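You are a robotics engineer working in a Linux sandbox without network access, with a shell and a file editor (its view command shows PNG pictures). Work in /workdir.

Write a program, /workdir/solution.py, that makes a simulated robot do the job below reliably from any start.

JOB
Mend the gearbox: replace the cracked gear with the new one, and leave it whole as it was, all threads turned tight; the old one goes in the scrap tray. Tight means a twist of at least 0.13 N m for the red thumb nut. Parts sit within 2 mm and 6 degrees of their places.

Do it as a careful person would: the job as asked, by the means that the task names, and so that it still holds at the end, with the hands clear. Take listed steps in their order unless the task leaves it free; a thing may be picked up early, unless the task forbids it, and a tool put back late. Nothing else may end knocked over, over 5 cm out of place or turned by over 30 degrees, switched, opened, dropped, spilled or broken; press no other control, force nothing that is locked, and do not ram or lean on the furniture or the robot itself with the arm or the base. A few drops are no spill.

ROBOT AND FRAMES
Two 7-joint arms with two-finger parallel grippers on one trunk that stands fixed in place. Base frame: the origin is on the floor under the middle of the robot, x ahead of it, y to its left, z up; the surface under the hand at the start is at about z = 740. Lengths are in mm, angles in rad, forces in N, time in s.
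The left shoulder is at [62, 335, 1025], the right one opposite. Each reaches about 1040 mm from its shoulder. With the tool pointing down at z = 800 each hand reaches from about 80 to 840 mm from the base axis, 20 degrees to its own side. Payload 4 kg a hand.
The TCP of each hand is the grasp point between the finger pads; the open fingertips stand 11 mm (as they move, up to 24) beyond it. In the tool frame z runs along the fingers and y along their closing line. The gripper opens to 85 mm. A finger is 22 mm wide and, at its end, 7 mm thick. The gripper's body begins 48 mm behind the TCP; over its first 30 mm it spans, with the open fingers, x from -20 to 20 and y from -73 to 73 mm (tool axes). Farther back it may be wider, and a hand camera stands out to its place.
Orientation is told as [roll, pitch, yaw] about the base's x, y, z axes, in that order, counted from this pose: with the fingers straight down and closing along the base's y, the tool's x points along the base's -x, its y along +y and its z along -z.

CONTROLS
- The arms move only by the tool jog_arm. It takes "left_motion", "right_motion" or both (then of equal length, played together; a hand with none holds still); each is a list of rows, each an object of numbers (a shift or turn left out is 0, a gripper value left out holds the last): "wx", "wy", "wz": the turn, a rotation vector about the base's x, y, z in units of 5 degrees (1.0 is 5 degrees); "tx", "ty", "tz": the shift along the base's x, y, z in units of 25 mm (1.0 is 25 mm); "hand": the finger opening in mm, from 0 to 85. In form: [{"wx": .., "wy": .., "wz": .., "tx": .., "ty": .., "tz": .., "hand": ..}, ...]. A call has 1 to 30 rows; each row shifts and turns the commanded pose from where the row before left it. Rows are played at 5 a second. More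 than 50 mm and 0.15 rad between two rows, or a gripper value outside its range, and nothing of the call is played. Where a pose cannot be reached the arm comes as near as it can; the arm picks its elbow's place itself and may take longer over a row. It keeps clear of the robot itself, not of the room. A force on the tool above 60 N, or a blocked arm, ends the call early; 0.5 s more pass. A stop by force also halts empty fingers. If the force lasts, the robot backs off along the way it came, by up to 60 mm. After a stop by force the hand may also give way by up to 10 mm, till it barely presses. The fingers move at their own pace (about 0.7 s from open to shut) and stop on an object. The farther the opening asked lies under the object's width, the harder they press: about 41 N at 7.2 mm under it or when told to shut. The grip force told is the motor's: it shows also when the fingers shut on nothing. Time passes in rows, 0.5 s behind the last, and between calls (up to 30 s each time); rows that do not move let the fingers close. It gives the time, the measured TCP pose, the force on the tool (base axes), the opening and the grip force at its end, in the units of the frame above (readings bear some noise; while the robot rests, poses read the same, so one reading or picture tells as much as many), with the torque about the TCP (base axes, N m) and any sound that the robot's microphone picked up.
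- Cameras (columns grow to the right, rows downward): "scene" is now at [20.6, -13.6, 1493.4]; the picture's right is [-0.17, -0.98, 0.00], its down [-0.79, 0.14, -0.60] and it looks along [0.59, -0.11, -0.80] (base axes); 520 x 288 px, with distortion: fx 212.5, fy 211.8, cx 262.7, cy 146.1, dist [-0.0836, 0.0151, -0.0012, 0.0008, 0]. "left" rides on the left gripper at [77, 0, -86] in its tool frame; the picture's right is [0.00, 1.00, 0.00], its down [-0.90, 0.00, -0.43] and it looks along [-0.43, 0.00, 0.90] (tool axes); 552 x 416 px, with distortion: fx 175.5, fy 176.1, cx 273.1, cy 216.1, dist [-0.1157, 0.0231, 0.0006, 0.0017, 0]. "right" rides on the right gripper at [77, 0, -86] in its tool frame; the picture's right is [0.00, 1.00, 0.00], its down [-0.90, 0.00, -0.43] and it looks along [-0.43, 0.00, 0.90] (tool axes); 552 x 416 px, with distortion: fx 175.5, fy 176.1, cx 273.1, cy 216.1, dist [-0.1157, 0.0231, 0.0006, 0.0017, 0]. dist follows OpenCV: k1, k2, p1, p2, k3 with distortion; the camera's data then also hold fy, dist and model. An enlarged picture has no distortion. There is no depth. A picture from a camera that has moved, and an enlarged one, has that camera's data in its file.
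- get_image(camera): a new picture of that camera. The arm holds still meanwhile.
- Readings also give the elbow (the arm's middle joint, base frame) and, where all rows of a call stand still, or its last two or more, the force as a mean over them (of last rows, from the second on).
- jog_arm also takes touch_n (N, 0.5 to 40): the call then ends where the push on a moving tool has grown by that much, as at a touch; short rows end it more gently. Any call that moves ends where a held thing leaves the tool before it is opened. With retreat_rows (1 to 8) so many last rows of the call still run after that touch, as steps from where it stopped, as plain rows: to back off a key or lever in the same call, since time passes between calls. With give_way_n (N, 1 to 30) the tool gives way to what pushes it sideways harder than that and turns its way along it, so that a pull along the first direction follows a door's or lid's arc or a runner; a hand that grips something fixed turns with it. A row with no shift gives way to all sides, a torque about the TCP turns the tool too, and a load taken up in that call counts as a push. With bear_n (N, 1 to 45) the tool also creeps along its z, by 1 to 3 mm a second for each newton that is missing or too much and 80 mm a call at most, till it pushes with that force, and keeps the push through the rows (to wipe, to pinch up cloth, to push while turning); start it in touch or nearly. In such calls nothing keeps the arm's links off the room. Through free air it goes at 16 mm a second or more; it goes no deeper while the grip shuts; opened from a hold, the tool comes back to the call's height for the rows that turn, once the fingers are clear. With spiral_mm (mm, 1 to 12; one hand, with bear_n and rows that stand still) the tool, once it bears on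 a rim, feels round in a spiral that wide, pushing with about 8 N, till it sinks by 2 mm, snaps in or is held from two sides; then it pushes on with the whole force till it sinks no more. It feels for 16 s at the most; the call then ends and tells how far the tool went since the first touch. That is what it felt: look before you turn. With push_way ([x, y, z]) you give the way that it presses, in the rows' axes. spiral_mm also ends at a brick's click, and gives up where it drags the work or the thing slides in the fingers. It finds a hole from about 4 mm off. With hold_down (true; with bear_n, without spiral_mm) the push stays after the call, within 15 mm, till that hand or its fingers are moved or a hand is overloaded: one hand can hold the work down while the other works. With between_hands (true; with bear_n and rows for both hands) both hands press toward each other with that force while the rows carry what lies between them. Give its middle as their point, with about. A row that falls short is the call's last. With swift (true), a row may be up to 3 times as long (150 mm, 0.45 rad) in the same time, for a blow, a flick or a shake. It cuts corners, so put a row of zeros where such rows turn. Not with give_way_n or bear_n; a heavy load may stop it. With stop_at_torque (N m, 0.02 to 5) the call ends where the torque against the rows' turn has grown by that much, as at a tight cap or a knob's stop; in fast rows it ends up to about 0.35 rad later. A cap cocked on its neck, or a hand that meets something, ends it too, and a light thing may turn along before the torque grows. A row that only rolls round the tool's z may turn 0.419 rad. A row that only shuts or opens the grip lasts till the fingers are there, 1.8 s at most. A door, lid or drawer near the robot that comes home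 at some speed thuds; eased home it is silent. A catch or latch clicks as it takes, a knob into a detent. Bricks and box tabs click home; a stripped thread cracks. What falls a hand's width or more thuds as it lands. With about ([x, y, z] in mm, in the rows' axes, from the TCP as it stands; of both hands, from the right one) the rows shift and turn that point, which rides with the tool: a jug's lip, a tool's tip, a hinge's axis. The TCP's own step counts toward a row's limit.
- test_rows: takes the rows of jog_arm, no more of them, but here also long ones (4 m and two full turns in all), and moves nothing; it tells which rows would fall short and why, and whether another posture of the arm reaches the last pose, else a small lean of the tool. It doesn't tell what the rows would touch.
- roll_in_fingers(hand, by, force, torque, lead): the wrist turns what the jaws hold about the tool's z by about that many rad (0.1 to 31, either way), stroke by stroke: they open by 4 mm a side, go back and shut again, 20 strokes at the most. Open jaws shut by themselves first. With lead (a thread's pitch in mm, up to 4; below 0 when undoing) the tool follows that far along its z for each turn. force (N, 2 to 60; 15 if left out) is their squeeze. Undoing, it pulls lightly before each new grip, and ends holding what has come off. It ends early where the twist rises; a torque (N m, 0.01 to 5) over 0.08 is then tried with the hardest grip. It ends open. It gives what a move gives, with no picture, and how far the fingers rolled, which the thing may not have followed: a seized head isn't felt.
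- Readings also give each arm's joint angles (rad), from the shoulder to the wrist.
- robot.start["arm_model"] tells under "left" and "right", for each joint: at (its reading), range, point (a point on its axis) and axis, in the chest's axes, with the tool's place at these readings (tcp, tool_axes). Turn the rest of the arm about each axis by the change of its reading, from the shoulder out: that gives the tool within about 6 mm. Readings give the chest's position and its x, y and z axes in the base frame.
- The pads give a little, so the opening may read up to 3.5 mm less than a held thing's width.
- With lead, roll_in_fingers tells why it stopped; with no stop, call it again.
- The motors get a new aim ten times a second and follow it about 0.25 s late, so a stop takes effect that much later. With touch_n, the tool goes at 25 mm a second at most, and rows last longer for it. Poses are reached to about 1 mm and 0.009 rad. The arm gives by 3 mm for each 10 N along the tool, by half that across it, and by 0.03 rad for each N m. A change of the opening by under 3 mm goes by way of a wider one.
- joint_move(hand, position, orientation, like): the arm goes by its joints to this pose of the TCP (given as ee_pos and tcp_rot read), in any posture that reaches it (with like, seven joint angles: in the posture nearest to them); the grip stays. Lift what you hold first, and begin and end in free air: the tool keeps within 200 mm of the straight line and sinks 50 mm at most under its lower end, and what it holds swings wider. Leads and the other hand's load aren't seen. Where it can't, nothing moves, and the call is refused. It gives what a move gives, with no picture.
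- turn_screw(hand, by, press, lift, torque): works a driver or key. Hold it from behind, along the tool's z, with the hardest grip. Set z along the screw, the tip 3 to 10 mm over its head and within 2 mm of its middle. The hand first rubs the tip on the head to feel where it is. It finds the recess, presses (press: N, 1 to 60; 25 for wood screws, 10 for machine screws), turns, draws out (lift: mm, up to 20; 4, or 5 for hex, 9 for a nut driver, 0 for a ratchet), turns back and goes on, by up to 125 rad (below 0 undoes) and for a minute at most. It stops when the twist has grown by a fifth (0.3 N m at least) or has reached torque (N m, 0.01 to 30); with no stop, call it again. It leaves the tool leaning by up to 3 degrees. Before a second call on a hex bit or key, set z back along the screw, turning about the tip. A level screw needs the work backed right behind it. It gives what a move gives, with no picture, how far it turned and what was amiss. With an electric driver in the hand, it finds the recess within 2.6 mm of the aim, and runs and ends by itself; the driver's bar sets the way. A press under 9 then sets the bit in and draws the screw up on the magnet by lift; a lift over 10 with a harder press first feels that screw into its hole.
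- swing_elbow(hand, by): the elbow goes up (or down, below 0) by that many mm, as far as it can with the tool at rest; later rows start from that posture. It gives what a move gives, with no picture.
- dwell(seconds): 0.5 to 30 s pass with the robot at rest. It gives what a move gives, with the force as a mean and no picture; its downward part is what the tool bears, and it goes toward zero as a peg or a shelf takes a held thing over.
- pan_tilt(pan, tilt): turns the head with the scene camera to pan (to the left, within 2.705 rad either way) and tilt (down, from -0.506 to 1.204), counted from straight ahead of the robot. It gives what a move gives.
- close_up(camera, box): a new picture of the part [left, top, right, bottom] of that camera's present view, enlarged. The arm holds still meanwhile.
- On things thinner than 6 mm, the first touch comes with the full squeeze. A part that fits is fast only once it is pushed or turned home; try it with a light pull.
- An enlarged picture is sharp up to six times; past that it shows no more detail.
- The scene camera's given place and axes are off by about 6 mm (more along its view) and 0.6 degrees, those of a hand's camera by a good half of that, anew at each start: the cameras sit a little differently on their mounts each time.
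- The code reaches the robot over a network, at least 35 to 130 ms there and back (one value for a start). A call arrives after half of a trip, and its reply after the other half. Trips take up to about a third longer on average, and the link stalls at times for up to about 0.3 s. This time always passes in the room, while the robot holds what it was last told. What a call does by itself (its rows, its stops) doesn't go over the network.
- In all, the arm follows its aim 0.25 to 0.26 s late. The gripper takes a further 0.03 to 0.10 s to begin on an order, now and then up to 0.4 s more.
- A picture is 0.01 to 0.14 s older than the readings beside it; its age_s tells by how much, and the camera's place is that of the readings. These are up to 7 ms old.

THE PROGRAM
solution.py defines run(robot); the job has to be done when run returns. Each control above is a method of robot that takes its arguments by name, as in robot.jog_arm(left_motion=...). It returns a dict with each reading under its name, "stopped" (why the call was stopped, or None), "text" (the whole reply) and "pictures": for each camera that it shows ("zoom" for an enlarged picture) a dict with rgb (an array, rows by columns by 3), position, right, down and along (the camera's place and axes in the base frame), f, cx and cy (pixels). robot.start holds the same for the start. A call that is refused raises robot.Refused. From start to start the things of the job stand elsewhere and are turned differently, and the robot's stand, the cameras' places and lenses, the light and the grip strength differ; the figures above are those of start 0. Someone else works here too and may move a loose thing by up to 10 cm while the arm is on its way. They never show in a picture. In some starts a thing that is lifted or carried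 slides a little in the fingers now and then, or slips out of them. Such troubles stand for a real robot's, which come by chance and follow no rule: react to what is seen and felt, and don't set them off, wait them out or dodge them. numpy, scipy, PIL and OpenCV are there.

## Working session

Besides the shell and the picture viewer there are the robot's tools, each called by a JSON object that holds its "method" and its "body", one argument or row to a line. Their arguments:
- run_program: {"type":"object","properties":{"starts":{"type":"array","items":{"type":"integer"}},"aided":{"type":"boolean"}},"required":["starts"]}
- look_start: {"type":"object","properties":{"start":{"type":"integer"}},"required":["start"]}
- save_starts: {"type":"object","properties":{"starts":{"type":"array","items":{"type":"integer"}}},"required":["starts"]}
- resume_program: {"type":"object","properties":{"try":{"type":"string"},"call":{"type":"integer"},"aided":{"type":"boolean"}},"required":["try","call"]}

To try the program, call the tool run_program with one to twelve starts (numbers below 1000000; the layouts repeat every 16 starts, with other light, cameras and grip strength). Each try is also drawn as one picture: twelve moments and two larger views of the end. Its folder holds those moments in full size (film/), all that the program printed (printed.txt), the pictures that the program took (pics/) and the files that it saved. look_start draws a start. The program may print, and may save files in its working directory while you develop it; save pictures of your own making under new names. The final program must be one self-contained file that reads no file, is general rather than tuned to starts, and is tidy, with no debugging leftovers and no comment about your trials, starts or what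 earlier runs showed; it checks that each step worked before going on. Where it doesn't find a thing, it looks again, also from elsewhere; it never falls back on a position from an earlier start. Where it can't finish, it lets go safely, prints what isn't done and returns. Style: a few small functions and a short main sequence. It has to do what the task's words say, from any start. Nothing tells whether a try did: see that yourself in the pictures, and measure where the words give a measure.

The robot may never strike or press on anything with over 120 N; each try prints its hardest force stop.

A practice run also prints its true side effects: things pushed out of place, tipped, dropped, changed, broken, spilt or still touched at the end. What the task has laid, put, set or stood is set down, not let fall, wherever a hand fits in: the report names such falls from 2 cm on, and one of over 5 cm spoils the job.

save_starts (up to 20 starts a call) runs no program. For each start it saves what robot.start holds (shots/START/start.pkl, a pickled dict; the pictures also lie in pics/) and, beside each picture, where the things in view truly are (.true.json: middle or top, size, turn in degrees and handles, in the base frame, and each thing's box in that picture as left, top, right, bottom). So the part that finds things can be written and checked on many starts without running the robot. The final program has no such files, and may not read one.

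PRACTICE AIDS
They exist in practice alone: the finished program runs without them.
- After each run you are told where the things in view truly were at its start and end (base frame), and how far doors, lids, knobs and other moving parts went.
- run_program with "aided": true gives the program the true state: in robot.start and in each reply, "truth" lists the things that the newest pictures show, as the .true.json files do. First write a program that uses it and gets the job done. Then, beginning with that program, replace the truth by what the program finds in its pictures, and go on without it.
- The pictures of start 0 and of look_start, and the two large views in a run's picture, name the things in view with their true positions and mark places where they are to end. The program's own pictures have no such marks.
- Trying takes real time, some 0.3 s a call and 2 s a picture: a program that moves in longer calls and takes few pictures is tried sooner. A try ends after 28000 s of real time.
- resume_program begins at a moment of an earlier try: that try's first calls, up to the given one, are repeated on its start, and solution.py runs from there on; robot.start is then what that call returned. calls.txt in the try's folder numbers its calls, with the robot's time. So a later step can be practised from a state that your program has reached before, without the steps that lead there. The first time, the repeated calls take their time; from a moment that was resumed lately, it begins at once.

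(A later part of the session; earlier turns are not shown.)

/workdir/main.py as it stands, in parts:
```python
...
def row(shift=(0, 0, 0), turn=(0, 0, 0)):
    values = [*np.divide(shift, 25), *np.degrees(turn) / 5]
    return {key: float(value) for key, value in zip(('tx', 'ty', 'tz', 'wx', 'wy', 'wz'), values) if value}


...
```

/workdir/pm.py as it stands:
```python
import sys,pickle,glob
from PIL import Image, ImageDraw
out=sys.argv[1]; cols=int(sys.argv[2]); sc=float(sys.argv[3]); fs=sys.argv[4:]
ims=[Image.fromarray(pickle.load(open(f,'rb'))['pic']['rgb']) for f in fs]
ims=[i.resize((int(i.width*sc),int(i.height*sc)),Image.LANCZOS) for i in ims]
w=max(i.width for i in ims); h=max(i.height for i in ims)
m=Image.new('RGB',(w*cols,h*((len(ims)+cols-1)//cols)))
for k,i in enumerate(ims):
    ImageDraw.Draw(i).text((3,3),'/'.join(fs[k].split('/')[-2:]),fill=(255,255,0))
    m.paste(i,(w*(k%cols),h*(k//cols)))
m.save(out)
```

{"method": "run_program", "body": {
  "starts": [32,33,34,35,36,37,38,39,40,41,42,43]
}}

```text
start 32: the program ran to its end; ended at 977 s after 415 calls; force stops 0; side effects: none; picture: runs/016_start32/film.png
truly, at the start (base frame, mm): white gear middle [584.0, -26.0, 799.0], turned -90.0 degrees; new gear middle [476.0, -207.0, 749.0], turned 113.0 degrees; green gear middle [584.0, -102.0, 808.0], turned -90.0 degrees; bridge bar middle [584.0, -60.0, 826.0], turned -90.0 degrees; red thumb nut middle [584.0, 42.0, 836.0], turned -90.0 degrees; red thumb nut middle [584.0, -162.0, 836.0], turned -90.0 degrees; cracked gear middle [584.0, -64.0, 794.0], turned -90.0 degrees; scrap tray top [609.0, -295.0, 744.0], turned -94.0 degrees; motor pinion middle [584.0, 12.0, 781.0], turned to 0.0 degrees (shut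 0.0, open 360.0); black plug middle [550.0, 367.0, 745.0], turned -90.0 degrees; black lead middle [441.0, 412.0, 743.0]; black plug middle [550.0, 457.0, 745.0], turned -90.0 degrees; motor stand middle [699.0, 447.0, 806.0], turned -90.0 degrees; scrap tray middle [609.0, -295.0, 754.0], turned -94.0 degrees
truly, at the end (base frame, mm): white gear middle [584.0, -26.0, 799.0], turned -83.0 degrees; new gear middle [584.0, -64.0, 794.0], turned 116.0 degrees; green gear middle [584.0, -102.0, 808.0], turned -90.0 degrees; bridge bar middle [584.0, -59.0, 826.0], turned -90.0 degrees; red thumb nut middle [584.0, 42.0, 836.0], turned -85.0 degrees; red thumb nut middle [584.0, -162.0, 836.0], turned -88.0 degrees; cracked gear middle [610.0, -294.0, 753.0], turned -90.0 degrees; scrap tray top [609.0, -295.0, 744.0], turned -94.0 degrees; motor pinion middle [584.0, 12.0, 781.0], turned to -11.9 degrees (shut 0.0, open 360.0); black lead middle [441.0, 412.0, 743.0]; black plug middle [550.0, 457.0, 745.0], turned -90.0 degrees; blue lead middle [442.0, 572.0, 743.0]; black plug middle [550.0, 367.0, 745.0], turned -90.0 degrees; blue plug middle [550.0, 527.0, 745.0], turned -90.0 degrees; scrap tray middle [609.0, -295.0, 754.0], turned -94.0 degrees
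truly, parts that move: motor pinion turns from 0 (shut) to 360 (open) degrees: 0 at the start, -11.9 to 0 on the way, -11.9 at the end
The gearbox is mended and the cracked gear lies in the scrap tray.

start 33: the program ran to its end; ended at 941 s after 402 calls; force stops 0; side effects: none; picture: runs/016_start33/film.png
truly, at the start (base frame, mm): white gear middle [484.0, -76.0, 799.0], turned -90.0 degrees; new gear middle [351.0, -194.0, 749.0], turned 71.0 degrees; green gear middle [484.0, -152.0, 808.0], turned -90.0 degrees; bridge bar middle [484.0, -110.0, 826.0], turned -90.0 degrees; red thumb nut middle [484.0, -8.0, 836.0], turned -90.0 degrees; red thumb nut middle [484.0, -212.0, 836.0], turned -90.0 degrees; cracked gear middle [484.0, -114.0, 794.0], turned -90.0 degrees; scrap tray top [433.0, -376.0, 744.0], turned -65.0 degrees; motor pinion middle [484.0, -38.0, 781.0], turned to 0.0 degrees (shut 0.0, open 360.0); gearbox leaflet middle [724.0, -53.0, 873.0], turned -70.0 degrees; scrap tray middle [433.0, -376.0, 754.0], turned -65.0 degrees
truly, at the end (base frame, mm): white gear middle [484.0, -76.0, 799.0], turned -90.0 degrees; new gear middle [484.0, -115.0, 794.0], turned 89.0 degrees; green gear middle [484.0, -152.0, 808.0], turned -90.0 degrees; bridge bar middle [484.0, -109.0, 826.0], turned -90.0 degrees; red thumb nut middle [484.0, -8.0, 836.0], turned -80.0 degrees; red thumb nut middle [484.0, -212.0, 836.0], turned -142.0 degrees; cracked gear middle [433.0, -376.0, 753.0], turned -90.0 degrees; scrap tray top [433.0, -376.0, 744.0], turned -65.0 degrees; motor pinion middle [484.0, -38.0, 781.0], turned to 0.0 degrees (shut 0.0, open 360.0); gearbox leaflet middle [724.0, -53.0, 873.0], turned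 -70.0 degrees; black plug middle [450.0, 407.0, 745.0], turned -90.0 degrees; black lead middle [341.0, 362.0, 743.0]; blue plug middle [450.0, 477.0, 745.0], turned -90.0 degrees; blue lead middle [342.0, 522.0, 743.0]; black plug middle [450.0, 317.0, 745.0], turned -90.0 degrees; motor stand middle [599.0, 397.0, 806.0], turned -90.0 degrees
truly, parts that move: motor pinion turns from 0 (shut) to 360 (open) degrees: 0 at the start, 0 to 0 on the way, 0 at the end
The gearbox is mended and the cracked gear lies in the scrap tray.

start 34: the program ran to its end; ended at 960 s after 421 calls; force stops 0; side effects: none; picture: runs/016_start34/film.png
truly, at the start (base frame, mm): white gear middle [484.0, -26.0, 799.0], turned -90.0 degrees; new gear middle [363.0, -300.0, 749.0], turned 60.0 degrees; green gear middle [484.0, -102.0, 808.0], turned -90.0 degrees; bridge bar middle [484.0, -60.0, 826.0], turned -90.0 degrees; red thumb nut middle [484.0, 42.0, 836.0], turned -90.0 degrees; red thumb nut middle [484.0, -162.0, 836.0], turned -90.0 degrees; cracked gear middle [484.0, -64.0, 794.0], turned -90.0 degrees; scrap tray top [509.0, -295.0, 744.0], turned -94.0 degrees; motor pinion middle [484.0, 12.0, 781.0], turned to 0.0 degrees (shut 0.0, open 360.0); gearbox leaflet middle [638.0, 68.0, 873.0], turned -89.0 degrees; scrap tray middle [509.0, -295.0, 754.0], turned -94.0 degrees; black plug middle [450.0, 367.0, 745.0], turned -90.0 degrees
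truly, at the end (base frame, mm): white gear middle [484.0, -26.0, 800.0], turned -88.0 degrees; new gear middle [484.0, -64.0, 794.0], turned 60.0 degrees; green gear middle [484.0, -102.0, 808.0], turned -90.0 degrees; bridge bar middle [484.0, -59.0, 826.0], turned -90.0 degrees; red thumb nut middle [484.0, 42.0, 836.0], turned -98.0 degrees; red thumb nut middle [484.0, -162.0, 836.0], turned -95.0 degrees; cracked gear middle [510.0, -295.0, 753.0], turned -90.0 degrees; scrap tray top [509.0, -295.0, 744.0], turned -94.0 degrees; motor pinion middle [484.0, 12.0, 781.0], turned to 0.0 degrees (shut 0.0, open 360.0); gearbox leaflet middle [638.0, 68.0, 873.0], turned -89.0 degrees; black lead middle [341.0, 412.0, 743.0]; black plug middle [450.0, 457.0, 745.0], turned -90.0 degrees; black plug middle [450.0, 367.0, 745.0], turned -90.0 degrees; scrap tray middle [509.0, -295.0, 754.0], turned -94.0 degrees; blue plug middle [450.0, 527.0, 745.0], turned -90.0 degrees; motor stand middle [599.0, 447.0, 806.0], turned -90.0 degrees
truly, parts that move: motor pinion turns from 0 (shut) to 360 (open) degrees: 0 at the start, 0 to 0 on the way, 0 at the end
the sleeve slipped out of the fingers
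The gearbox is mended and the cracked gear lies in the scrap tray.

start 35: the program ran to its end; ended at 988 s after 437 calls; force stops 0; side effects: none; picture: runs/016_start35/film.png
truly, at the start (base frame, mm): white gear middle [484.0, -26.0, 799.0], turned -90.0 degrees; new gear middle [408.0, -56.0, 749.0], turned -11.0 degrees; green gear middle [484.0, -102.0, 808.0], turned -90.0 degrees; bridge bar middle [484.0, -60.0, 826.0], turned -90.0 degrees; red thumb nut middle [484.0, 42.0, 836.0], turned -90.0 degrees; red thumb nut middle [484.0, -162.0, 836.0], turned -90.0 degrees; cracked gear middle [484.0, -64.0, 794.0], turned -90.0 degrees; scrap tray top [323.0, -337.0, 744.0], turned -56.0 degrees; motor pinion middle [484.0, 12.0, 781.0], turned to 0.0 degrees (shut 0.0, open 360.0); scrap tray middle [323.0, -337.0, 754.0], turned -56.0 degrees; gearbox leaflet middle [765.0, -172.0, 873.0], turned -87.0 degrees
truly, at the end (base frame, mm): white gear middle [484.0, -26.0, 800.0], turned 130.0 degrees; new gear middle [484.0, -64.0, 794.0], turned 130.0 degrees; green gear middle [484.0, -102.0, 808.0], turned -124.0 degrees; bridge bar middle [484.0, -60.0, 826.0], turned -90.0 degrees; red thumb nut middle [484.0, 42.0, 836.0], turned -95.0 degrees; red thumb nut middle [484.0, -162.0, 836.0], turned -90.0 degrees; cracked gear middle [324.0, -337.0, 753.0], turned -90.0 degrees; scrap tray top [323.0, -337.0, 744.0], turned -56.0 degrees; motor pinion middle [484.0, 12.0, 781.0], turned to 299.5 degrees (shut 0.0, open 360.0); black lead middle [341.0, 412.0, 743.0]; black plug middle [450.0, 457.0, 745.0], turned -90.0 degrees; black plug middle [450.0, 367.0, 745.0], turned -90.0 degrees; blue plug middle [450.0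, 527.0, 745.0], turned -90.0 degrees; motor stand middle [599.0, 447.0, 806.0], turned -90.0 degrees; blue lead middle [342.0, 572.0, 743.0]; gearbox leaflet middle [765.0, -172.0, 873.0], turned -87.0 degrees
truly, parts that move: motor pinion turns from 0 (shut) to 360 (open) degrees: 0 at the start, 0 to 299.5 on the way, 299.5 at the end
the thumb nut slipped out of the fingers
the fingers missed the thumb nut
The gearbox is mended and the cracked gear lies in the scrap tray.

start 36: the program ran to its end; ended at 964 s after 422 calls; force stops 0; side effects: none; picture: runs/016_start36/film.png
truly, at the start (base frame, mm): white gear middle [484.0, -76.0, 799.0], turned -90.0 degrees; new gear middle [285.0, -353.0, 749.0], turned -80.0 degrees; green gear middle [484.0, -153.0, 808.0], turned -90.0 degrees; bridge bar middle [484.0, -110.0, 826.0], turned -90.0 degrees; red thumb nut middle [484.0, -8.0, 836.0], turned -90.0 degrees; red thumb nut middle [484.0, -212.0, 836.0], turned -90.0 degrees; cracked gear middle [484.0, -114.0, 794.0], turned -90.0 degrees; scrap tray top [359.0, -188.0, 744.0], turned -53.0 degrees; motor pinion middle [484.0, -38.0, 781.0], turned to 0.0 degrees (shut 0.0, open 360.0); gearbox leaflet middle [665.0, -182.0, 873.0], turned -88.0 degrees; scrap tray middle [359.0, -188.0, 754.0], turned -53.0 degrees; black plug middle [450.0, 317.0, 745.0], turned -90.0 degrees
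truly, at the end (base frame, mm): white gear middle [484.0, -76.0, 799.0], turned -89.0 degrees; new gear middle [484.0, -114.0, 794.0], turned -75.0 degrees; green gear middle [484.0, -153.0, 808.0], turned -98.0 degrees; bridge bar middle [484.0, -110.0, 826.0], turned -90.0 degrees; red thumb nut middle [484.0, -8.0, 836.0], turned -92.0 degrees; red thumb nut middle [484.0, -212.0, 836.0], turned -142.0 degrees; cracked gear middle [359.0, -189.0, 753.0], turned -90.0 degrees; scrap tray top [359.0, -188.0, 744.0], turned -53.0 degrees; motor pinion middle [484.0, -38.0, 781.0], turned to 0.0 degrees (shut 0.0, open 360.0); scrap tray middle [359.0, -188.0, 754.0], turned -53.0 degrees; gearbox leaflet middle [665.0, -182.0, 873.0], turned -88.0 degrees; black plug middle [450.0, 407.0, 745.0], turned -90.0 degrees; black lead middle [342.0, 362.0, 743.0]; blue plug middle [450.0, 477.0, 745.0], turned -90.0 degrees; blue lead middle [342.0, 522.0, 743.0]; black plug middle [450.0, 317.0, 745.0], turned -90.0 degrees
truly, parts that move: motor pinion turns from 0 (shut) to 360 (open) degrees: 0 at the start, 0 to 0 on the way, 0 at the end
the new gear needs a fresh grip
The gearbox is mended and the cracked gear lies in the scrap tray.

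start 37: the program ran to its end; ended at 952 s after 414 calls; force stops 0; side effects: none; picture: runs/016_start37/film.png
truly, at the start (base frame, mm): white gear middle [584.0, -26.0, 799.0], turned -90.0 degrees; new gear middle [460.0, -314.0, 749.0], turned 75.0 degrees; green gear middle [584.0, -102.0, 808.0], turned -90.0 degrees; bridge bar middle [584.0, -60.0, 826.0], turned -90.0 degrees; red thumb nut middle [584.0, 42.0, 836.0], turned -90.0 degrees; red thumb nut middle [584.0, -162.0, 836.0], turned -90.0 degrees; cracked gear middle [584.0, -64.0, 794.0], turned -90.0 degrees; scrap tray top [584.0, -267.0, 744.0], turned -165.0 degrees; motor pinion middle [584.0, 12.0, 781.0], turned to 0.0 degrees (shut 0.0, open 360.0); scrap tray middle [584.0, -267.0, 754.0], turned -165.0 degrees; black plug middle [550.0, 367.0, 745.0], turned -90.0 degrees; black lead middle [441.0, 412.0, 743.0]
truly, at the end (base frame, mm): white gear middle [584.0, -26.0, 799.0], turned -63.0 degrees; new gear middle [584.0, -64.0, 794.0], turned 61.0 degrees; green gear middle [584.0, -103.0, 808.0], turned -74.0 degrees; bridge bar middle [583.0, -60.0, 826.0], turned -90.0 degrees; red thumb nut middle [584.0, 42.0, 836.0], turned -89.0 degrees; red thumb nut middle [584.0, -162.0, 836.0], turned -92.0 degrees; cracked gear middle [584.0, -267.0, 753.0], turned -90.0 degrees; scrap tray top [584.0, -267.0, 744.0], turned -165.0 degrees; motor pinion middle [584.0, 12.0, 781.0], turned to -54.4 degrees (shut 0.0, open 360.0); black lead middle [441.0, 412.0, 743.0]; scrap tray middle [584.0, -267.0, 754.0], turned -165.0 degrees; blue lead middle [442.0, 572.0, 743.0]; black plug middle [550.0, 457.0, 745.0], turned -90.0 degrees; black plug middle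 [550.0, 367.0, 745.0], turned -90.0 degrees; blue plug middle [550.0, 527.0, 745.0], turned -90.0 degrees
truly, parts that move: motor pinion turns from 0 (shut) to 360 (open) degrees: 0 at the start, -54.4 to 0 on the way, -54.4 at the end
The gearbox is mended and the cracked gear lies in the scrap tray.

start 38: the program ran to its end; ended at 1014 s after 436 calls; force stops 0; side effects: none; picture: runs/016_start38/film.png
truly, at the start (base frame, mm): white gear middle [534.0, -26.0, 799.0], turned -90.0 degrees; new gear middle [506.0, -279.0, 749.0], turned 77.0 degrees; green gear middle [534.0, -102.0, 808.0], turned -90.0 degrees; bridge bar middle [534.0, -60.0, 826.0], turned -90.0 degrees; red thumb nut middle [534.0, 42.0, 836.0], turned -90.0 degrees; red thumb nut middle [534.0, -162.0, 836.0], turned -90.0 degrees; cracked gear middle [534.0, -64.0, 794.0], turned -90.0 degrees; scrap tray top [385.0, -234.0, 744.0], turned -7.0 degrees; motor pinion middle [534.0, 12.0, 781.0], turned to 0.0 degrees (shut 0.0, open 360.0); scrap tray middle [385.0, -234.0, 754.0], turned -7.0 degrees
truly, at the end (base frame, mm): white gear middle [534.0, -26.0, 799.0], turned -61.0 degrees; new gear middle [534.0, -64.0, 794.0], turned 60.0 degrees; green gear middle [534.0, -103.0, 808.0], turned -59.0 degrees; bridge bar middle [534.0, -59.0, 826.0], turned -90.0 degrees; red thumb nut middle [534.0, 42.0, 836.0], turned -73.0 degrees; red thumb nut middle [534.0, -162.0, 836.0], turned -93.0 degrees; cracked gear middle [386.0, -234.0, 753.0], turned -90.0 degrees; scrap tray top [385.0, -234.0, 744.0], turned -7.0 degrees; motor pinion middle [534.0, 12.0, 781.0], turned to -59.5 degrees (shut 0.0, open 360.0); scrap tray middle [385.0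, -234.0, 754.0], turned -7.0 degrees; black lead middle [391.0, 412.0, 743.0]; black plug middle [500.0, 457.0, 745.0], turned -90.0 degrees; black plug middle [500.0, 367.0, 745.0], turned -90.0 degrees; blue plug middle [500.0, 527.0, 745.0], turned -90.0 degrees; blue lead middle [392.0, 572.0, 743.0]; motor stand middle [649.0, 447.0, 806.0], turned -90.0 degrees
truly, parts that move: motor pinion turns from 0 (shut) to 360 (open) degrees: 0 at the start, -59.5 to 0 on the way, -59.5 at the end
the new gear does not go down to its seat
The gearbox is mended and the cracked gear lies in the scrap tray.

start 39: the program ran to its end; ended at 1067 s after 503 calls; force stops 0; side effects: none; picture: runs/016_start39/film.png
truly, at the start (base frame, mm): white gear middle [484.0, -26.0, 799.0], turned -90.0 degrees; new gear middle [442.0, -345.0, 749.0], turned -67.0 degrees; green gear middle [484.0, -102.0, 808.0], turned -90.0 degrees; bridge bar middle [484.0, -60.0, 826.0], turned -90.0 degrees; red thumb nut middle [484.0, 42.0, 836.0], turned -90.0 degrees; red thumb nut middle [484.0, -162.0, 836.0], turned -90.0 degrees; cracked gear middle [484.0, -64.0, 794.0], turned -90.0 degrees; scrap tray top [379.0, -123.0, 744.0], turned -160.0 degrees; gearbox leaflet middle [702.0, 42.0, 873.0], turned -91.0 degrees; motor pinion middle [484.0, 12.0, 781.0], turned to 0.0 degrees (shut 0.0, open 360.0); scrap tray middle [379.0, -123.0, 754.0], turned -160.0 degrees; black plug middle [450.0, 367.0, 745.0], turned -90.0 degrees
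truly, at the end (base frame, mm): white gear middle [484.0, -26.0, 799.0], turned -84.0 degrees; new gear middle [484.0, -64.0, 794.0], turned -66.0 degrees; green gear middle [484.0, -102.0, 808.0], turned -89.0 degrees; bridge bar middle [483.0, -60.0, 826.0], turned -90.0 degrees; red thumb nut middle [484.0, 42.0, 836.0], turned -65.0 degrees; red thumb nut middle [484.0, -162.0, 836.0], turned -139.0 degrees; cracked gear middle [380.0, -123.0, 753.0], turned -136.0 degrees; scrap tray top [379.0, -123.0, 744.0], turned -160.0 degrees; motor pinion middle [484.0, 12.0, 781.0], turned to -12.4 degrees (shut 0.0, open 360.0); scrap tray middle [379.0, -123.0, 754.0], turned -160.0 degrees; gearbox leaflet middle [702.0, 42.0, 873.0], turned -91.0 degrees; black lead middle [341.0, 412.0, 743.0]; black plug middle [450.0, 457.0, 745.0], turned -90.0 degrees; black plug middle [450.0, 367.0, 745.0], turned -90.0 degrees; blue plug middle [450.0, 527.0, 745.0], turned -90.0 degrees; motor stand middle [599.0, 447.0, 806.0], turned -90.0 degrees
truly, parts that move: motor pinion turns from 0 (shut) to 360 (open) degrees: 0 at the start, -12.4 to 0 on the way, -12.4 at the end
the sleeve slipped out of the fingers
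the scrap tray is not in sight
the scrap tray is not in sight
The gearbox is mended and the cracked gear lies in the scrap tray.

start 40: the program ran to its end; ended at 1141 s after 754 calls; force stops 0; side effects: none; picture: runs/016_start40/film.png
truly, at the start (base frame, mm): white gear middle [434.0, -76.0, 799.0], turned -90.0 degrees; new gear middle [370.0, -380.0, 749.0], turned -151.0 degrees; green gear middle [434.0, -152.0, 808.0], turned -90.0 degrees; bridge bar middle [434.0, -110.0, 826.0], turned -90.0 degrees; red thumb nut middle [434.0, -8.0, 836.0], turned -90.0 degrees; red thumb nut middle [434.0, -212.0, 836.0], turned -90.0 degrees; cracked gear middle [434.0, -114.0, 794.0], turned -90.0 degrees; scrap tray top [291.0, -192.0, 744.0], turned -117.0 degrees; motor pinion middle [434.0, -38.0, 781.0], turned to 0.0 degrees (shut 0.0, open 360.0); gearbox leaflet middle [725.0, -153.0, 873.0], turned -95.0 degrees; scrap tray middle [291.0, -192.0, 754.0], turned -117.0 degrees
truly, at the end (base frame, mm): white gear middle [434.0, -76.0, 799.0], turned -83.0 degrees; new gear middle [434.0, -114.0, 794.0], turned -151.0 degrees; green gear middle [434.0, -152.0, 808.0], turned -74.0 degrees; bridge bar middle [434.0, -109.0, 826.0], turned -90.0 degrees; red thumb nut middle [334.0, -10.0, 746.0], turned -157.0 degrees; red thumb nut middle [403.0, -134.0, 746.0], turned -149.0 degrees; cracked gear middle [291.0, -193.0, 753.0], turned -90.0 degrees; scrap tray top [291.0, -192.0, 744.0], turned -117.0 degrees; scrap tray middle [291.0, -192.0, 754.0], turned -117.0 degrees; black plug middle [400.0, 407.0, 745.0], turned -90.0 degrees; motor stand middle [549.0, 397.0, 806.0], turned -90.0 degrees; blue plug middle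 [400.0, 477.0, 745.0], turned -90.0 degrees; black plug middle [400.0, 317.0, 745.0], turned -90.0 degrees; black lead middle [291.0, 362.0, 743.0]; blue lead middle [292.0, 522.0, 743.0]; blue plug middle [400.0, 567.0, 745.0], turned -90.0 degrees
truly, parts that move: motor pinion turns from 0 (shut) to 360 (open) degrees: 0 at the start, -12.2 to 37.4 on the way, -12.2 at the end
the sleeve is not in sight
the sleeve is not in sight
the sleeve is not in sight
the sleeve is not in sight
the sleeve is not in sight
the fingers missed the thumb nut
the hand does not get to its place
the hand does not get to its place
the hand does not get to its place
the hand does not get to its place
the hand does not get to its place
Stopped: the hand does not get to its place. Not done:
  put on thumb nut
  put on thumb nut

start 41: the program ran to its end; ended at 958 s after 415 calls; force stops 0; side effects: none; picture: runs/016_start41/film.png
truly, at the start (base frame, mm): white gear middle [484.0, -26.0, 799.0], turned -90.0 degrees; new gear middle [313.0, -275.0, 749.0], turned 164.0 degrees; green gear middle [484.0, -102.0, 808.0], turned -90.0 degrees; bridge bar middle [484.0, -60.0, 826.0], turned -90.0 degrees; red thumb nut middle [484.0, 42.0, 836.0], turned -90.0 degrees; red thumb nut middle [484.0, -162.0, 836.0], turned -90.0 degrees; cracked gear middle [484.0, -64.0, 794.0], turned -90.0 degrees; scrap tray top [483.0, -282.0, 744.0], turned -84.0 degrees; motor pinion middle [484.0, 12.0, 781.0], turned to 0.0 degrees (shut 0.0, open 360.0); scrap tray middle [483.0, -282.0, 754.0], turned -84.0 degrees; gearbox leaflet middle [707.0, -140.0, 873.0], turned -80.0 degrees; black plug middle [450.0, 367.0, 745.0], turned -90.0 degrees
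truly, at the end (base frame, mm): white gear middle [484.0, -26.0, 799.0], turned -43.0 degrees; new gear middle [484.0, -64.0, 794.0], turned 121.0 degrees; green gear middle [484.0, -102.0, 808.0], turned -74.0 degrees; bridge bar middle [485.0, -59.0, 826.0], turned -90.0 degrees; red thumb nut middle [484.0, 42.0, 836.0], turned -102.0 degrees; red thumb nut middle [484.0, -162.0, 836.0], turned -99.0 degrees; cracked gear middle [483.0, -284.0, 753.0], turned -90.0 degrees; scrap tray top [483.0, -282.0, 744.0], turned -84.0 degrees; motor pinion middle [484.0, 12.0, 781.0], turned to -96.9 degrees (shut 0.0, open 360.0); gearbox leaflet middle [707.0, -140.0, 873.0], turned -80.0 degrees; black lead middle [341.0, 412.0, 743.0]; scrap tray middle [483.0, -282.0, 754.0], turned -84.0 degrees; black plug middle [450.0, 457.0, 745.0], turned -90.0 degrees; black plug middle [450.0, 367.0, 745.0], turned -90.0 degrees; blue plug middle [450.0, 527.0, 745.0], turned -90.0 degrees; motor stand middle [599.0, 447.0, 806.0], turned -90.0 degrees
truly, parts that move: motor pinion turns from 0 (shut) to 360 (open) degrees: 0 at the start, -96.9 to 0 on the way, -96.9 at the end
The gearbox is mended and the cracked gear lies in the scrap tray.

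start 42: the program ran to its end; ended at 1037 s after 452 calls; force stops 0; side effects: none; picture: runs/016_start42/film.png
truly, at the start (base frame, mm): white gear middle [534.0, -76.0, 799.0], turned -90.0 degrees; new gear middle [507.0, -370.0, 749.0], turned -103.0 degrees; green gear middle [534.0, -153.0, 808.0], turned -90.0 degrees; bridge bar middle [534.0, -110.0, 826.0], turned -90.0 degrees; red thumb nut middle [534.0, -8.0, 836.0], turned -90.0 degrees; red thumb nut middle [534.0, -212.0, 836.0], turned -90.0 degrees; cracked gear middle [534.0, -114.0, 794.0], turned -90.0 degrees; scrap tray top [354.0, -212.0, 744.0], turned -91.0 degrees; motor pinion middle [534.0, -38.0, 781.0], turned to 0.0 degrees (shut 0.0, open 360.0); gearbox leaflet middle [783.0, -90.0, 873.0], turned -111.0 degrees; scrap tray middle [354.0, -212.0, 754.0], turned -91.0 degrees; black plug middle [500.0, 317.0, 745.0], turned -90.0 degrees
truly, at the end (base frame, mm): white gear middle [534.0, -76.0, 799.0], turned 162.0 degrees; new gear middle [534.0, -114.0, 794.0], turned -51.0 degrees; green gear middle [534.0, -152.0, 808.0], turned -123.0 degrees; bridge bar middle [534.0, -109.0, 826.0], turned -90.0 degrees; red thumb nut middle [534.0, -8.0, 836.0], turned -91.0 degrees; red thumb nut middle [534.0, -212.0, 836.0], turned -46.0 degrees; cracked gear middle [354.0, -213.0, 753.0], turned -90.0 degrees; scrap tray top [354.0, -212.0, 744.0], turned -91.0 degrees; motor pinion middle [534.0, -38.0, 781.0], turned to 230.5 degrees (shut 0.0, open 360.0); scrap tray middle [354.0, -212.0, 754.0], turned -91.0 degrees; black lead middle [392.0, 362.0, 743.0]; blue lead middle [392.0, 522.0, 743.0]; black plug middle [500.0, 407.0, 745.0],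 turned -90.0 degrees; blue plug middle [500.0, 477.0, 745.0], turned -90.0 degrees; black plug middle [500.0, 317.0, 745.0], turned -90.0 degrees; blue plug middle [500.0, 567.0, 745.0], turned -90.0 degrees
truly, parts that move: motor pinion turns from 0 (shut) to 360 (open) degrees: 0 at the start, 0 to 230.5 on the way, 230.5 at the end
the thumb nut does not catch its thread
The gearbox is mended and the cracked gear lies in the scrap tray.

start 43: the program ran to its end; ended at 875 s after 571 calls; force stops 0; side effects: none; picture: runs/016_start43/film.png
truly, at the start (base frame, mm): white gear middle [434.0, -26.0, 799.0], turned -90.0 degrees; new gear middle [273.0, -76.0, 749.0], turned -135.0 degrees; green gear middle [434.0, -103.0, 808.0], turned -90.0 degrees; bridge bar middle [434.0, -60.0, 826.0], turned -90.0 degrees; red thumb nut middle [434.0, 42.0, 836.0], turned -90.0 degrees; red thumb nut middle [434.0, -162.0, 836.0], turned -90.0 degrees; cracked gear middle [434.0, -64.0, 794.0], turned -90.0 degrees; scrap tray top [383.0, -305.0, 744.0], turned 44.0 degrees; gearbox leaflet middle [634.0, 22.0, 873.0], turned -91.0 degrees; scrap tray middle [383.0, -305.0, 754.0], turned 44.0 degrees; motor pinion middle [434.0, 12.0, 781.0], turned to 0.0 degrees (shut 0.0, open 360.0)
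truly, at the end (base frame, mm): white gear middle [434.0, -26.0, 799.0], turned -115.0 degrees; new gear middle [434.0, -64.0, 794.0], turned -120.0 degrees; green gear middle [434.0, -103.0, 808.0], turned -90.0 degrees; bridge bar middle [274.0, 100.0, 744.0], turned -90.0 degrees; red thumb nut middle [334.0, 42.0, 746.0], turned -157.0 degrees; red thumb nut middle [334.0, -159.0, 746.0], turned -158.0 degrees; cracked gear middle [382.0, -305.0, 753.0], turned -90.0 degrees; scrap tray top [383.0, -305.0, 744.0], turned 44.0 degrees; motor pinion middle [434.0, 12.0, 781.0], turned to 50.2 degrees (shut 0.0, open 360.0); black plug middle [400.0, 457.0, 745.0], turned -90.0 degrees; black plug middle [400.0, 367.0, 745.0], turned -90.0 degrees; motor stand middle [549.0, 447.0, 806.0], turned -90.0 degrees; black lead middle [292.0, 412.0, 743.0]; blue plug middle [400.0, 527.0, 745.0], turned -90.0 degrees; scrap tray middle [383.0, -305.0, 754.0], turned 44.0 degrees; blue lead middle [292.0, 572.0, 743.0]
truly, parts that move: motor pinion turns from 0 (shut) to 360 (open) degrees: 0 at the start, 0 to 50.2 on the way, 50.2 at the end
the sleeve slipped out of the fingers
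the sleeve is not in sight
the sleeve is not in sight
the sleeve is not in sight
the sleeve is not in sight
the sleeve is not in sight
Stopped: the sleeve is not in sight. Not done:
  put on sleeve
  put on bar
  put on thumb nut
  put on thumb nut
```

```bash
cd /workdir; cat > ctx.sh <<'E'
# usage: ctx.sh run before after [max]
grep -m ${4:-1} -B$2 -A$3 "^PRINT" runs/$1/log.txt | sed -e 's/np.float64//g' -e 's/ j7 .* el \[[^]]*\]//' -e 's/, / /g' -e "s/the commanded pose.*//" -e "s/lies on the row.*//" | cut -c1-210
E
for s in 34 39 43; do echo "== $s"; sh ctx.sh 016_start$s 6 7; done
```

```text
== 34
176 take_off:sleeve>grasp>settle 371.0 [484.3 -64.2 831.0] [-0.002 -0.003 1.567] F [0.1 -0.3 0.2] Mz -0.01 w 25.4 0.1 
177 take_off:sleeve>grasp>grip 372.6 [484.3 -64.2 830.9] [-0.002 -0.003 1.565] F [0.11 -0.11 0.13] Mz 0.01 w 12.0 39.7 
178 take_off:sleeve>grasp>rise>go 374.2 [483.5 -63.0 890.3] [-0.002 -0.003 1.567] F [0.7 0.1 -0.5] Mz 0.0 w 12.0 39.9 
  # free_spot ('sleeve' [-100.0 0.0 0.0])
179 take_off:sleeve>park>set_down>go 375.6 [384.5 -61.1 890.7] [0.003 0.0 1.567] F [0.6 -0.7 0.7] Mz 0.0 w 11.0 40.1 
180 take_off:sleeve>park>set_down>lower>go 381.0 [385.0 -57.4 780.4] [-0.002 0.002 1.573] F [-0.3 1.3 0.1] Mz -0.02 w 11.0 8.6 
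PRINT the sleeve slipped out of the fingers
181 free_hand>grip 382.4 [385.0 -57.4 780.4] [-0.002 0.0 1.573] F [0.25 0.16 -0.3] Mz -0.01 w 30.5 0.1 
182 free_hand>rise>go 384.8 [385.7 -58.6 889.8] [-0.002 0.0 1.573] F [0.4 -0.3 0.7] Mz 0.01 w 30.5 0.1 
183 take_off:sleeve>grasp>locate>g>close_in>sight>go 386.0 [384.5 20.3 889.9] [-0.002 0.002 1.573] F [-0.2 -0.3 0.1] Mz 0.02 w 30.5 0.0 
184 PIC 015_take_off_sleeve-grasp-locate-g-close_in-sight-look.pkl [220 74 325 185]
  # close_in ('sleeve' True [385.3 -56.5 740.4] 1.571)
  # posture [1.57 0.0]
185 take_off:sleeve>grasp>go 390.0 [384.1 -56.4 889.5] [0.005 -0.005 1.571] F [-0.2 0.2 -0.3] Mz 0.0 w 30.5 0.0 
== 39
173 take_off:sleeve>grasp>settle 356.5 [483.6 -64.4 830.3] [-0.007 -0.002 1.574] F [0.2 0.2 -0.3] Mz -0.03 w 26.5 0.1 
174 take_off:sleeve>grasp>settle 357.5 [483.8 -64.4 830.4] [-0.007 -0.004 1.574] F [-0.2 -0.2 0.9] Mz 0.03 w 26.5 0.2 
175 take_off:sleeve>grasp>settle 358.4 [484.7 -64.7 831.5] [-0.007 -0.004 1.574] F [0.6 -0.2 0.1] Mz -0.02 w 26.5 0.1 
176 take_off:sleeve>grasp>settle 359.4 [483.9 -64.4 831.4] [-0.007 -0.004 1.574] F [0.4 -0.4 1.1] Mz 0.0 w 26.5 0.1 
177 take_off:sleeve>grasp>grip 361.0 [483.8 -64.4 831.3] [-0.007 -0.004 1.574] F [-0.08 0.03 -0.33] Mz 0.01 w 12.1 44.7 
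178 take_off:sleeve>grasp>rise>go 363.1 [483.2 -65.1 890.4] [0.001 -0.002 1.567] F [0.3 0.1 -0.5] Mz 0.05 w 0.1 36.6 ['stopped in row 5 (right hand): the held thing left the tool; 
PRINT the sleeve slipped out of the fingers
179 free_hand>grip 364.8 [483.2 -65.1 890.5] [0.001 -0.002 1.567] F [-0.14 0.05 0.19] Mz 0.01 w 30.2 0.1 
180 take_off:sleeve>grasp>go 365.8 [483.7 -64.0 890.3] [0.002 -0.001 1.576] F [0.1 -0.4 -1.1] Mz -0.03 w 30.2 0.0 
181 take_off:sleeve>grasp>grip 366.9 [483.6 -64.0 890.3] [0.002 -0.001 1.576] F [0.15 -0.05 -0.34] Mz 0.0 w 26.0 0.1 
182 take_off:sleeve>grasp>lower>go 370.1 [483.8 -64.8 832.0] [0.003 -0.002 1.567] F [-0.5 0.0 -0.5] Mz 0.0 w 26.0 0.1 
183 take_off:sleeve>grasp>settle>go 371.1 [483.8 -63.6 831.2] [-0.005 0.002 1.576] F [0.4 -0.2 1.0] Mz 0.02 w 26.0 0.1 
184 take_off:sleeve>grasp>settle 372.1 [483.4 -64.3 831.0] [-0.005 0.002 1.576] F [0.5 1.3 -0.4] Mz 0.01 w 26.0 0.0 
185 take_off:sleeve>grasp>grip 373.7 [483.4 -64.3 831.1] [-0.005 0.002 1.576] F [-0.03 -0.17 0.03] Mz -0.01 w 11.6 44.8 
== 43
262 put_on:sleeve>grasp>grip 522.8 [331.7 -50.8 890.3] [0.005 0.003 1.571] F [0.11 0.17 0.12] Mz 0.02 w 25.6 0.2 
263 put_on:sleeve>grasp>lower>go 528.5 [332.3 -50.7 767.6] [0.002 -0.004 1.569] F [-0.1 0.6 1.0] Mz 0.03 w 25.6 0.0 
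264 put_on:sleeve>grasp>settle>go 529.5 [332.7 -50.5 768.0] [-0.007 0.004 1.571] F [0.2 0.0 -0.5] Mz 0.03 w 25.6 0.2 
265 put_on:sleeve>grasp>grip 531.1 [332.6 -50.4 768.0] [-0.005 0.002 1.569] F [-0.24 0.07 -0.25] Mz 0.02 w 12.0 49.9 
266 put_on:sleeve>grasp>rise>go 533.8 [331.9 -50.7 890.5] [-0.005 0.002 1.571] F [0.0 0.1 -0.4] Mz 0.0 w 12.0 49.6 
267 put_on:sleeve>go 535.1 [434.7 -63.4 890.1] [0.003 -0.002 1.572] F [0.0 -0.1 0.6] Mz 0.0 w 0.0 40.2 
PRINT the sleeve slipped out of the fingers
268 free_hand>grip 536.7 [434.6 -63.3 890.1] [0.003 -0.002 1.572] F [-0.04 0.02 -0.11] Mz 0.01 w 29.9 0.0 
269 put_on:sleeve>grasp>locate>g>close_in>sight>go 537.9 [434.2 14.6 889.7] [0.003 0.0 1.572] F [-0.3 0.5 -0.3] Mz -0.02 w 29.9 0.0 
270 PIC 024_put_on_sleeve-grasp-locate-g-close_in-sight-look.pkl [219 70 322 179]
271 put_on:sleeve>grasp>locate>g>close_in>sight>go 539.3 [391.6 36.0 889.5] [-0.005 0.002 1.571] F [0.0 -0.6 0.7] Mz 0.03 w 29.9 0.1 
272 PIC 025_put_on_sleeve-grasp-locate-g-close_in-sight-look.pkl [220 72 323 181]
273 put_on:sleeve>grasp>locate>g>close_in>sight>go 540.6 [435.2 86.4 889.6] [0.002 -0.002 1.569] F [0.6 -0.5 0.5] Mz -0.04 w 29.9 0.0 
274 PIC 026_put_on_sleeve-grasp-locate-g-close_in-sight-look.pkl [218 71 321 180]
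```

```bash
cd /workdir && echo == 35; sh ctx.sh 016_start35 5 18;  echo == 38; sh ctx.sh 016_start38 24 3; echo == 42; sh ctx.sh 016_start42 22 3
```

```text
== 35
148 take_off:thumb>grasp>unscrew>tug>go 320.2 [484.1 41.4 874.2] [-0.001 0.004 2.953] F [0.1 0.0 -0.6] Mz -0.02 w 18.1 47.2 
149 take_off:thumb>grasp>rise>go 321.4 [484.4 42.5 891.2] [-0.001 0.004 2.953] F [0.1 0.1 0.5] Mz -0.04 w 18.1 47.1 
  # free_spot ('thumb nut' [-100.0 100.0 0.0])
150 take_off:thumb>park>set_down>go 323.9 [383.4 40.0 887.3] [0.002 0.001 1.572] F [0.1 -0.7 0.2] Mz -0.02 w 18.1 46.3 
151 take_off:thumb>park>set_down>lower>go 328.4 [384.8 39.2 800.0] [0.002 0.001 1.571] F [-0.7 0.6 0.3] Mz 0.0 w 0.0 35.9 ['stopped in row 20 (right hand): the held thing left the tool; 
PRINT the thumb nut slipped out of the fingers
152 free_hand>grip 330.0 [384.8 39.2 800.0] [0.002 0.001 1.571] F [0.08 0.0 0.27] Mz 0.0 w 30.2 0.1 
153 free_hand>rise>go 332.2 [384.9 39.0 890.5] [0.002 0.0 1.571] F [-0.4 -0.6 -0.1] Mz 0.0 w 30.2 0.1 
154 take_off:thumb>grasp>locate>g>close_in>sight>go 333.4 [384.2 117.5 888.8] [0.002 0.003 1.571] F [-0.2 0.2 0.0] Mz 0.02 w 30.2 0.1 
155 PIC 015_take_off_thumb-grasp-locate-g-close_in-sight-look.pkl [215 71 325 188]
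  # close_in ('thumb nut' True [384.8 41.6 740.4] 1.571)
  # posture [0.77 0.0]
156 take_off:thumb>grasp>go 337.9 [384.5 39.1 891.2] [-0.003 -0.002 0.771] F [-0.5 -1.1 0.4] Mz 0.02 w 30.2 0.0 
157 take_off:thumb>grasp>grip 339.1 [384.5 39.1 891.2] [-0.003 -0.002 0.771] F [-0.13 0.02 -0.3] Mz -0.03 w 32.7 0.0 
158 take_off:thumb>grasp>lower>go 344.9 [385.7 42.8 766.6] [-0.003 -0.002 0.771] F [0.3 -0.6 -0.4] Mz 0.04 w 32.7 0.1 
159 take_off:thumb>grasp>settle>go 345.9 [384.7 41.5 767.8] [0.005 0.002 0.771] F [-0.2 0.3 0.5] Mz -0.01 w 32.7 0.0 
160 take_off:thumb>grasp>settle 346.9 [384.7 41.6 766.7] [0.004 0.004 0.771] F [-0.5 -0.9 0.9] Mz -0.04 w 32.7 0.0 
161 take_off:thumb>grasp>settle 347.9 [384.7 41.7 766.8] [0.005 0.002 0.771] F [0.2 0.4 0.3] Mz 0.03 w 32.7 0.1 
162 take_off:thumb>grasp>grip 349.5 [384.7 41.6 766.8] [0.004 0.002 0.771] F [-0.42 -0.01 0.08] Mz 0.02 w 0.2 37.2 
PRINT the fingers missed the thumb nut
163 free_hand>grip 351.1 [384.7 41.7 766.8] [0.004 0.002 0.771] F [0.07 -0.06 0.1] Mz 0.0 w 29.9 0.0 
164 free_hand>rise>go 353.7 [384.8 41.3 891.7] [0.002 0.007 0.771] F [-1.2 -0.1 0.4] Mz 0.04 w 29.9 0.0 
165 take_off:thumb>grasp>locate>g>close_in>sight>go 355.4 [384.4 117.7 888.0] [-0.005 0.0 1.567] F [0.1 0.2 0.4] Mz 0.01 w 29.9 0.1 
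166 PIC 016_take_off_thumb-grasp-locate-g-close_in-sight-look.pkl [215 72 326 190]
== 38
213 PIC 016_scrap_cracked-locate-g-close_in-sight-look.pkl [171 6 372 227]
  # close_in ('scrap tray' True [385.2 -234.1 740.1] 1.571)
214 scrap:cracked>g>close_in>sight>go 453.4 [385.6 -157.1 889.7] [0.002 0.002 1.564] F [0.5 -0.7 -0.1] Mz 0.04 w 41.4 0.1 
215 PIC 017_scrap_cracked-g-close_in-sight-look.pkl [205 56 339 199]
  # close_in ('cracked gear' True [386.0 -234.2 740.1] 1.571)
216 put_on:new>grasp>locate>g>close_in>sight>go 455.2 [506.9 -200.3 889.7] [-0.002 -0.002 1.574] F [0.2 0.6 1.0] Mz 0.01 w 41.4 0.1 
217 PIC 018_put_on_new-grasp-locate-g-close_in-sight-look.pkl [207 55 342 198]
  # close_in ('new gear' True [506.5 -279.2 740.1] 1.571)
  # posture [1.57 0.0]
218 put_on:new>grasp>go 459.4 [507.5 -279.9 891.3] [-0.004 -0.002 1.572] F [-0.9 0.3 0.0] Mz -0.02 w 41.4 0.1 
219 put_on:new>grasp>grip 460.7 [507.5 -279.8 891.2] [-0.004 -0.002 1.572] F [-0.09 0.26 -0.1] Mz -0.01 w 41.4 0.0 
220 put_on:new>grasp>lower>go 466.3 [504.4 -279.6 772.2] [0.0 0.0 1.572] F [-0.6 -0.3 0.2] Mz -0.02 w 41.4 0.0 
221 put_on:new>grasp>settle>go 467.4 [506.8 -279.4 773.6] [0.0 0.0 1.572] F [-1.0 -1.5 -1.0] Mz -0.02 w 41.4 0.0 
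222 put_on:new>grasp>grip 469.0 [507.2 -279.9 773.8] [0.005 -0.004 1.567] F [0.07 0.03 0.44] Mz 0.0 w 27.3 36.0 
223 put_on:new>grasp>rise>go 471.4 [507.1 -279.3 889.8] [-0.005 0.0 1.567] F [0.6 -0.7 -0.6] Mz -0.01 w 27.3 36.3 
224 put_on:new>go 473.4 [534.1 -63.4 889.3] [0.003 -0.003 1.574] F [0.5 -0.1 -0.2] Mz 0.02 w 26.8 36.1 
225 put_on:new>slide_on>settle>go 474.5 [533.7 -64.5 874.5] [-0.002 0.002 1.566] F [0.6 0.0 -0.6] Mz 0.03 w 26.8 35.5 
226 put_on:new>slide_on>settle 475.6 [533.5 -64.5 873.4] [-0.002 0.002 1.566] F [0.1 -0.2 -0.5] Mz -0.01 w 26.8 35.5 
227 put_on:new>slide_on>settle 476.6 [533.8 -63.5 874.5] [-0.002 0.002 1.566] F [0.8 0.5 0.3] Mz 0.02 w 26.8 35.6 
228 put_on:new>slide_on>settle 477.7 [533.7 -63.5 874.5] [-0.002 0.002 1.566] F [0.4 -0.6 -0.1] Mz -0.02 w 26.8 35.5 
229 put_on:new>slide_on>settle 478.9 [534.8 -63.9 873.1] [-0.002 0.002 1.566] F [-0.6 -0.3 -0.4] Mz -0.04 w 26.8 35.5 
230 put_on:new>slide_on>lower>go 480.9 [534.7 -63.7 859.7] [-0.002 0.002 1.566] F [-0.5 -0.2 0.3] Mz 0.0 w 26.8 36.1 ["stopped in row 7 (right hand): touch 
231 put_on:new>slide_on 488.9 [533.8 -65.0 816.0] [0.005 0.01 1.564] F [0.22 -0.22 2.71] Mz -0.03 w 26.8 36.0 ['the right tool went since the first touch: [-0.8 -1.4 -43.6]' 'stopped in row 3 (right hand): it s
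232 put_on:new>slide_on>lower>go 489.9 [533.9 -64.9 816.0] [0.004 0.01 1.564] F [-0.3 -0.2 2.4] Mz -0.05 w 26.8 35.7 
PRINT the new gear does not go down to its seat
  # free_spot ('new gear' [-180.0 210.0 0.0])
233 free_hand>park>set_down>rise>go 491.9 [534.8 -65.7 889.2] [-0.005 0.009 1.564] F [-0.1 0.5 -0.2] Mz 0.01 w 26.8 35.5 
234 free_hand>park>set_down>go 494.3 [353.6 149.7 888.8] [-0.003 -0.002 1.571] F [-0.1 -0.8 -0.4] Mz 0.05 w 26.8 35.6 
== 42
309 put_on:thumb>screw_on>start_thread>settle 628.5 [532.7 -211.7 872.8] [-0.005 -0.005 2.953] F [-0.7 -0.1 0.0] Mz -0.01 w 18.4 39.1 
310 put_on:thumb>screw_on>start_thread>settle 629.5 [533.0 -210.5 873.7] [-0.005 -0.005 2.953] F [-0.5 0.5 0.1] Mz 0.0 w 18.4 38.2 
311 put_on:thumb>screw_on>start_thread>settle 630.5 [533.8 -211.6 872.5] [-0.005 -0.005 2.953] F [0.6 0.3 -0.7] Mz -0.01 w 18.4 38.6 
312 put_on:thumb>screw_on>start_thread>lower>go 632.2 [534.1 -211.8 863.7] [0.004 -0.005 2.953] F [0.7 0.7 0.3] Mz -0.01 w 18.0 38.9 ["stopped in row 5 (right hand): touch 
313 put_on:thumb>screw_on>start_thread 636.5 [534.5 -211.3 862.9] [0.005 -0.007 0.546] F [0.1 0.5 6.3] Mz 0.02 w 18.0 38.5 
314 put_on:thumb>screw_on>start_thread>tug 637.7 [532.5 -210.9 863.2] [0.005 -0.007 0.546] F [-0.17 -0.3 0.33] Mz -0.02 w 18.0 38.6 
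315 put_on:thumb>screw_on>start_thread>tug>go 639.1 [533.5 -211.5 871.8] [-0.002 0.0 0.546] F [0.6 0.6 -0.4] Mz -0.02 w 18.0 39.3 
316 put_on:thumb>screw_on>start_thread>settle>go 642.0 [532.9 -211.4 872.6] [0.0 0.0 2.951] F [0.5 -0.2 0.6] Mz 0.02 w 18.0 38.9 
317 put_on:thumb>screw_on>start_thread>settle 643.0 [532.9 -211.3 872.8] [0.002 0.0 2.951] F [-0.7 -1.2 -0.7] Mz 0.01 w 18.0 39.0 
318 put_on:thumb>screw_on>start_thread>settle 644.0 [534.0 -211.5 873.9] [0.0 0.002 2.951] F [0.3 0.7 -0.3] Mz 0.0 w 18.0 38.4 
319 put_on:thumb>screw_on>start_thread>settle 645.0 [533.5 -211.4 873.1] [0.0 0.0 2.951] F [0.5 0.4 -0.1] Mz 0.01 w 18.0 38.5 
320 put_on:thumb>screw_on>start_thread>lower>go 646.9 [533.5 -212.4 863.2] [0.0 0.002 2.951] F [-0.3 -0.4 0.9] Mz 0.0 w 18.0 38.5 ["stopped in row 6 (right hand): touch 
321 put_on:thumb>screw_on>start_thread 651.1 [534.0 -211.4 863.0] [-0.002 -0.007 0.557] F [-0.4 -1.0 4.8] Mz -0.01 w 18.0 39.4 
322 put_on:thumb>screw_on>start_thread>tug 652.3 [532.9 -212.2 864.5] [-0.002 -0.007 0.557] F [-0.02 -0.23 0.03] Mz -0.03 w 18.0 38.7 
323 put_on:thumb>screw_on>start_thread>tug>go 653.7 [533.1 -211.1 872.7] [-0.004 -0.005 0.557] F [0.6 -0.1 0.7] Mz -0.01 w 18.0 39.1 
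324 put_on:thumb>screw_on>start_thread>settle>go 656.6 [534.1 -212.6 873.7] [0.004 0.002 2.944] F [0.8 0.0 0.0] Mz 0.02 w 18.0 38.9 
325 put_on:thumb>screw_on>start_thread>settle 657.6 [533.1 -211.0 873.2] [0.004 0.0 2.942] F [-0.3 -0.2 0.2] Mz -0.01 w 18.0 39.0 
326 put_on:thumb>screw_on>start_thread>settle 658.7 [533.2 -211.0 873.2] [0.004 0.0 2.942] F [-0.2 -0.3 0.0] Mz 0.01 w 18.0 38.7 
327 put_on:thumb>screw_on>start_thread>lower>go 660.5 [533.4 -211.5 863.2] [0.004 0.002 2.942] F [-0.3 -0.7 0.8] Mz 0.03 w 18.0 39.0 ["stopped in row 6 (right hand): touch 
328 put_on:thumb>screw_on>start_thread 664.7 [534.3 -210.8 863.1] [-0.002 0.0 0.548] F [2.7 -1.1 3.4] Mz 0.01 w 18.0 38.6 
329 put_on:thumb>screw_on>start_thread>tug 665.9 [533.2 -210.9 864.1] [-0.002 0.0 0.548] F [0.05 0.03 0.12] Mz 0.0 w 18.0 39.4 
330 put_on:thumb>screw_on>start_thread>tug>go 667.3 [533.1 -210.5 872.7] [-0.002 0.0 0.548] F [0.3 0.4 0.5] Mz 0.0 w 18.0 38.9 
PRINT the thumb nut does not catch its thread
  # free_spot ('thumb nut' [-100.0 -10.0 0.0])
331 free_hand>park>set_down>rise>go 668.6 [532.6 -210.2 890.5] [0.004 0.007 0.548] F [0.5 -0.3 -0.1] Mz 0.01 w 18.0 39.3 
332 free_hand>park>set_down>go 671.1 [433.9 -120.5 891.1] [0.0 -0.007 1.567] F [0.3 0.2 -1.4] Mz 0.01 w 18.0 39.3 
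```

```bash
cd /workdir && ls runs/016_start43/*.pkl | sed -n 22,36p | xargs -n1 basename; python3 pm.py m1.png 4 0.7 $(ls runs/016_start43/*.pkl | sed -n 23,34p)
```

```text
022_put_on_green-grasp-locate-g-close_in-sight-look.pkl
023_put_on_sleeve-grasp-locate-g-close_in-sight-look.pkl
024_put_on_sleeve-grasp-locate-g-close_in-sight-look.pkl
025_put_on_sleeve-grasp-locate-g-close_in-sight-look.pkl
026_put_on_sleeve-grasp-locate-g-close_in-sight-look.pkl
027_put_on_sleeve-grasp-locate-g-close_in-sight-look.pkl
028_put_on_sleeve-grasp-locate-survey.pkl
029_put_on_sleeve-grasp-locate-survey.pkl
030_put_on_sleeve-grasp-locate-survey.pkl
031_put_on_sleeve-grasp-locate-g-close_in-sight-look.pkl
032_put_on_sleeve-grasp-locate-g-close_in-sight-look.pkl
033_put_on_sleeve-grasp-locate-g-close_in-sight-look.pkl
034_put_on_sleeve-grasp-locate-g-close_in-sight-look.pkl
035_put_on_sleeve-grasp-locate-g-close_in-sight-look.pkl
036_put_on_sleeve-grasp-locate-g-close_in-sight-look.pkl
```

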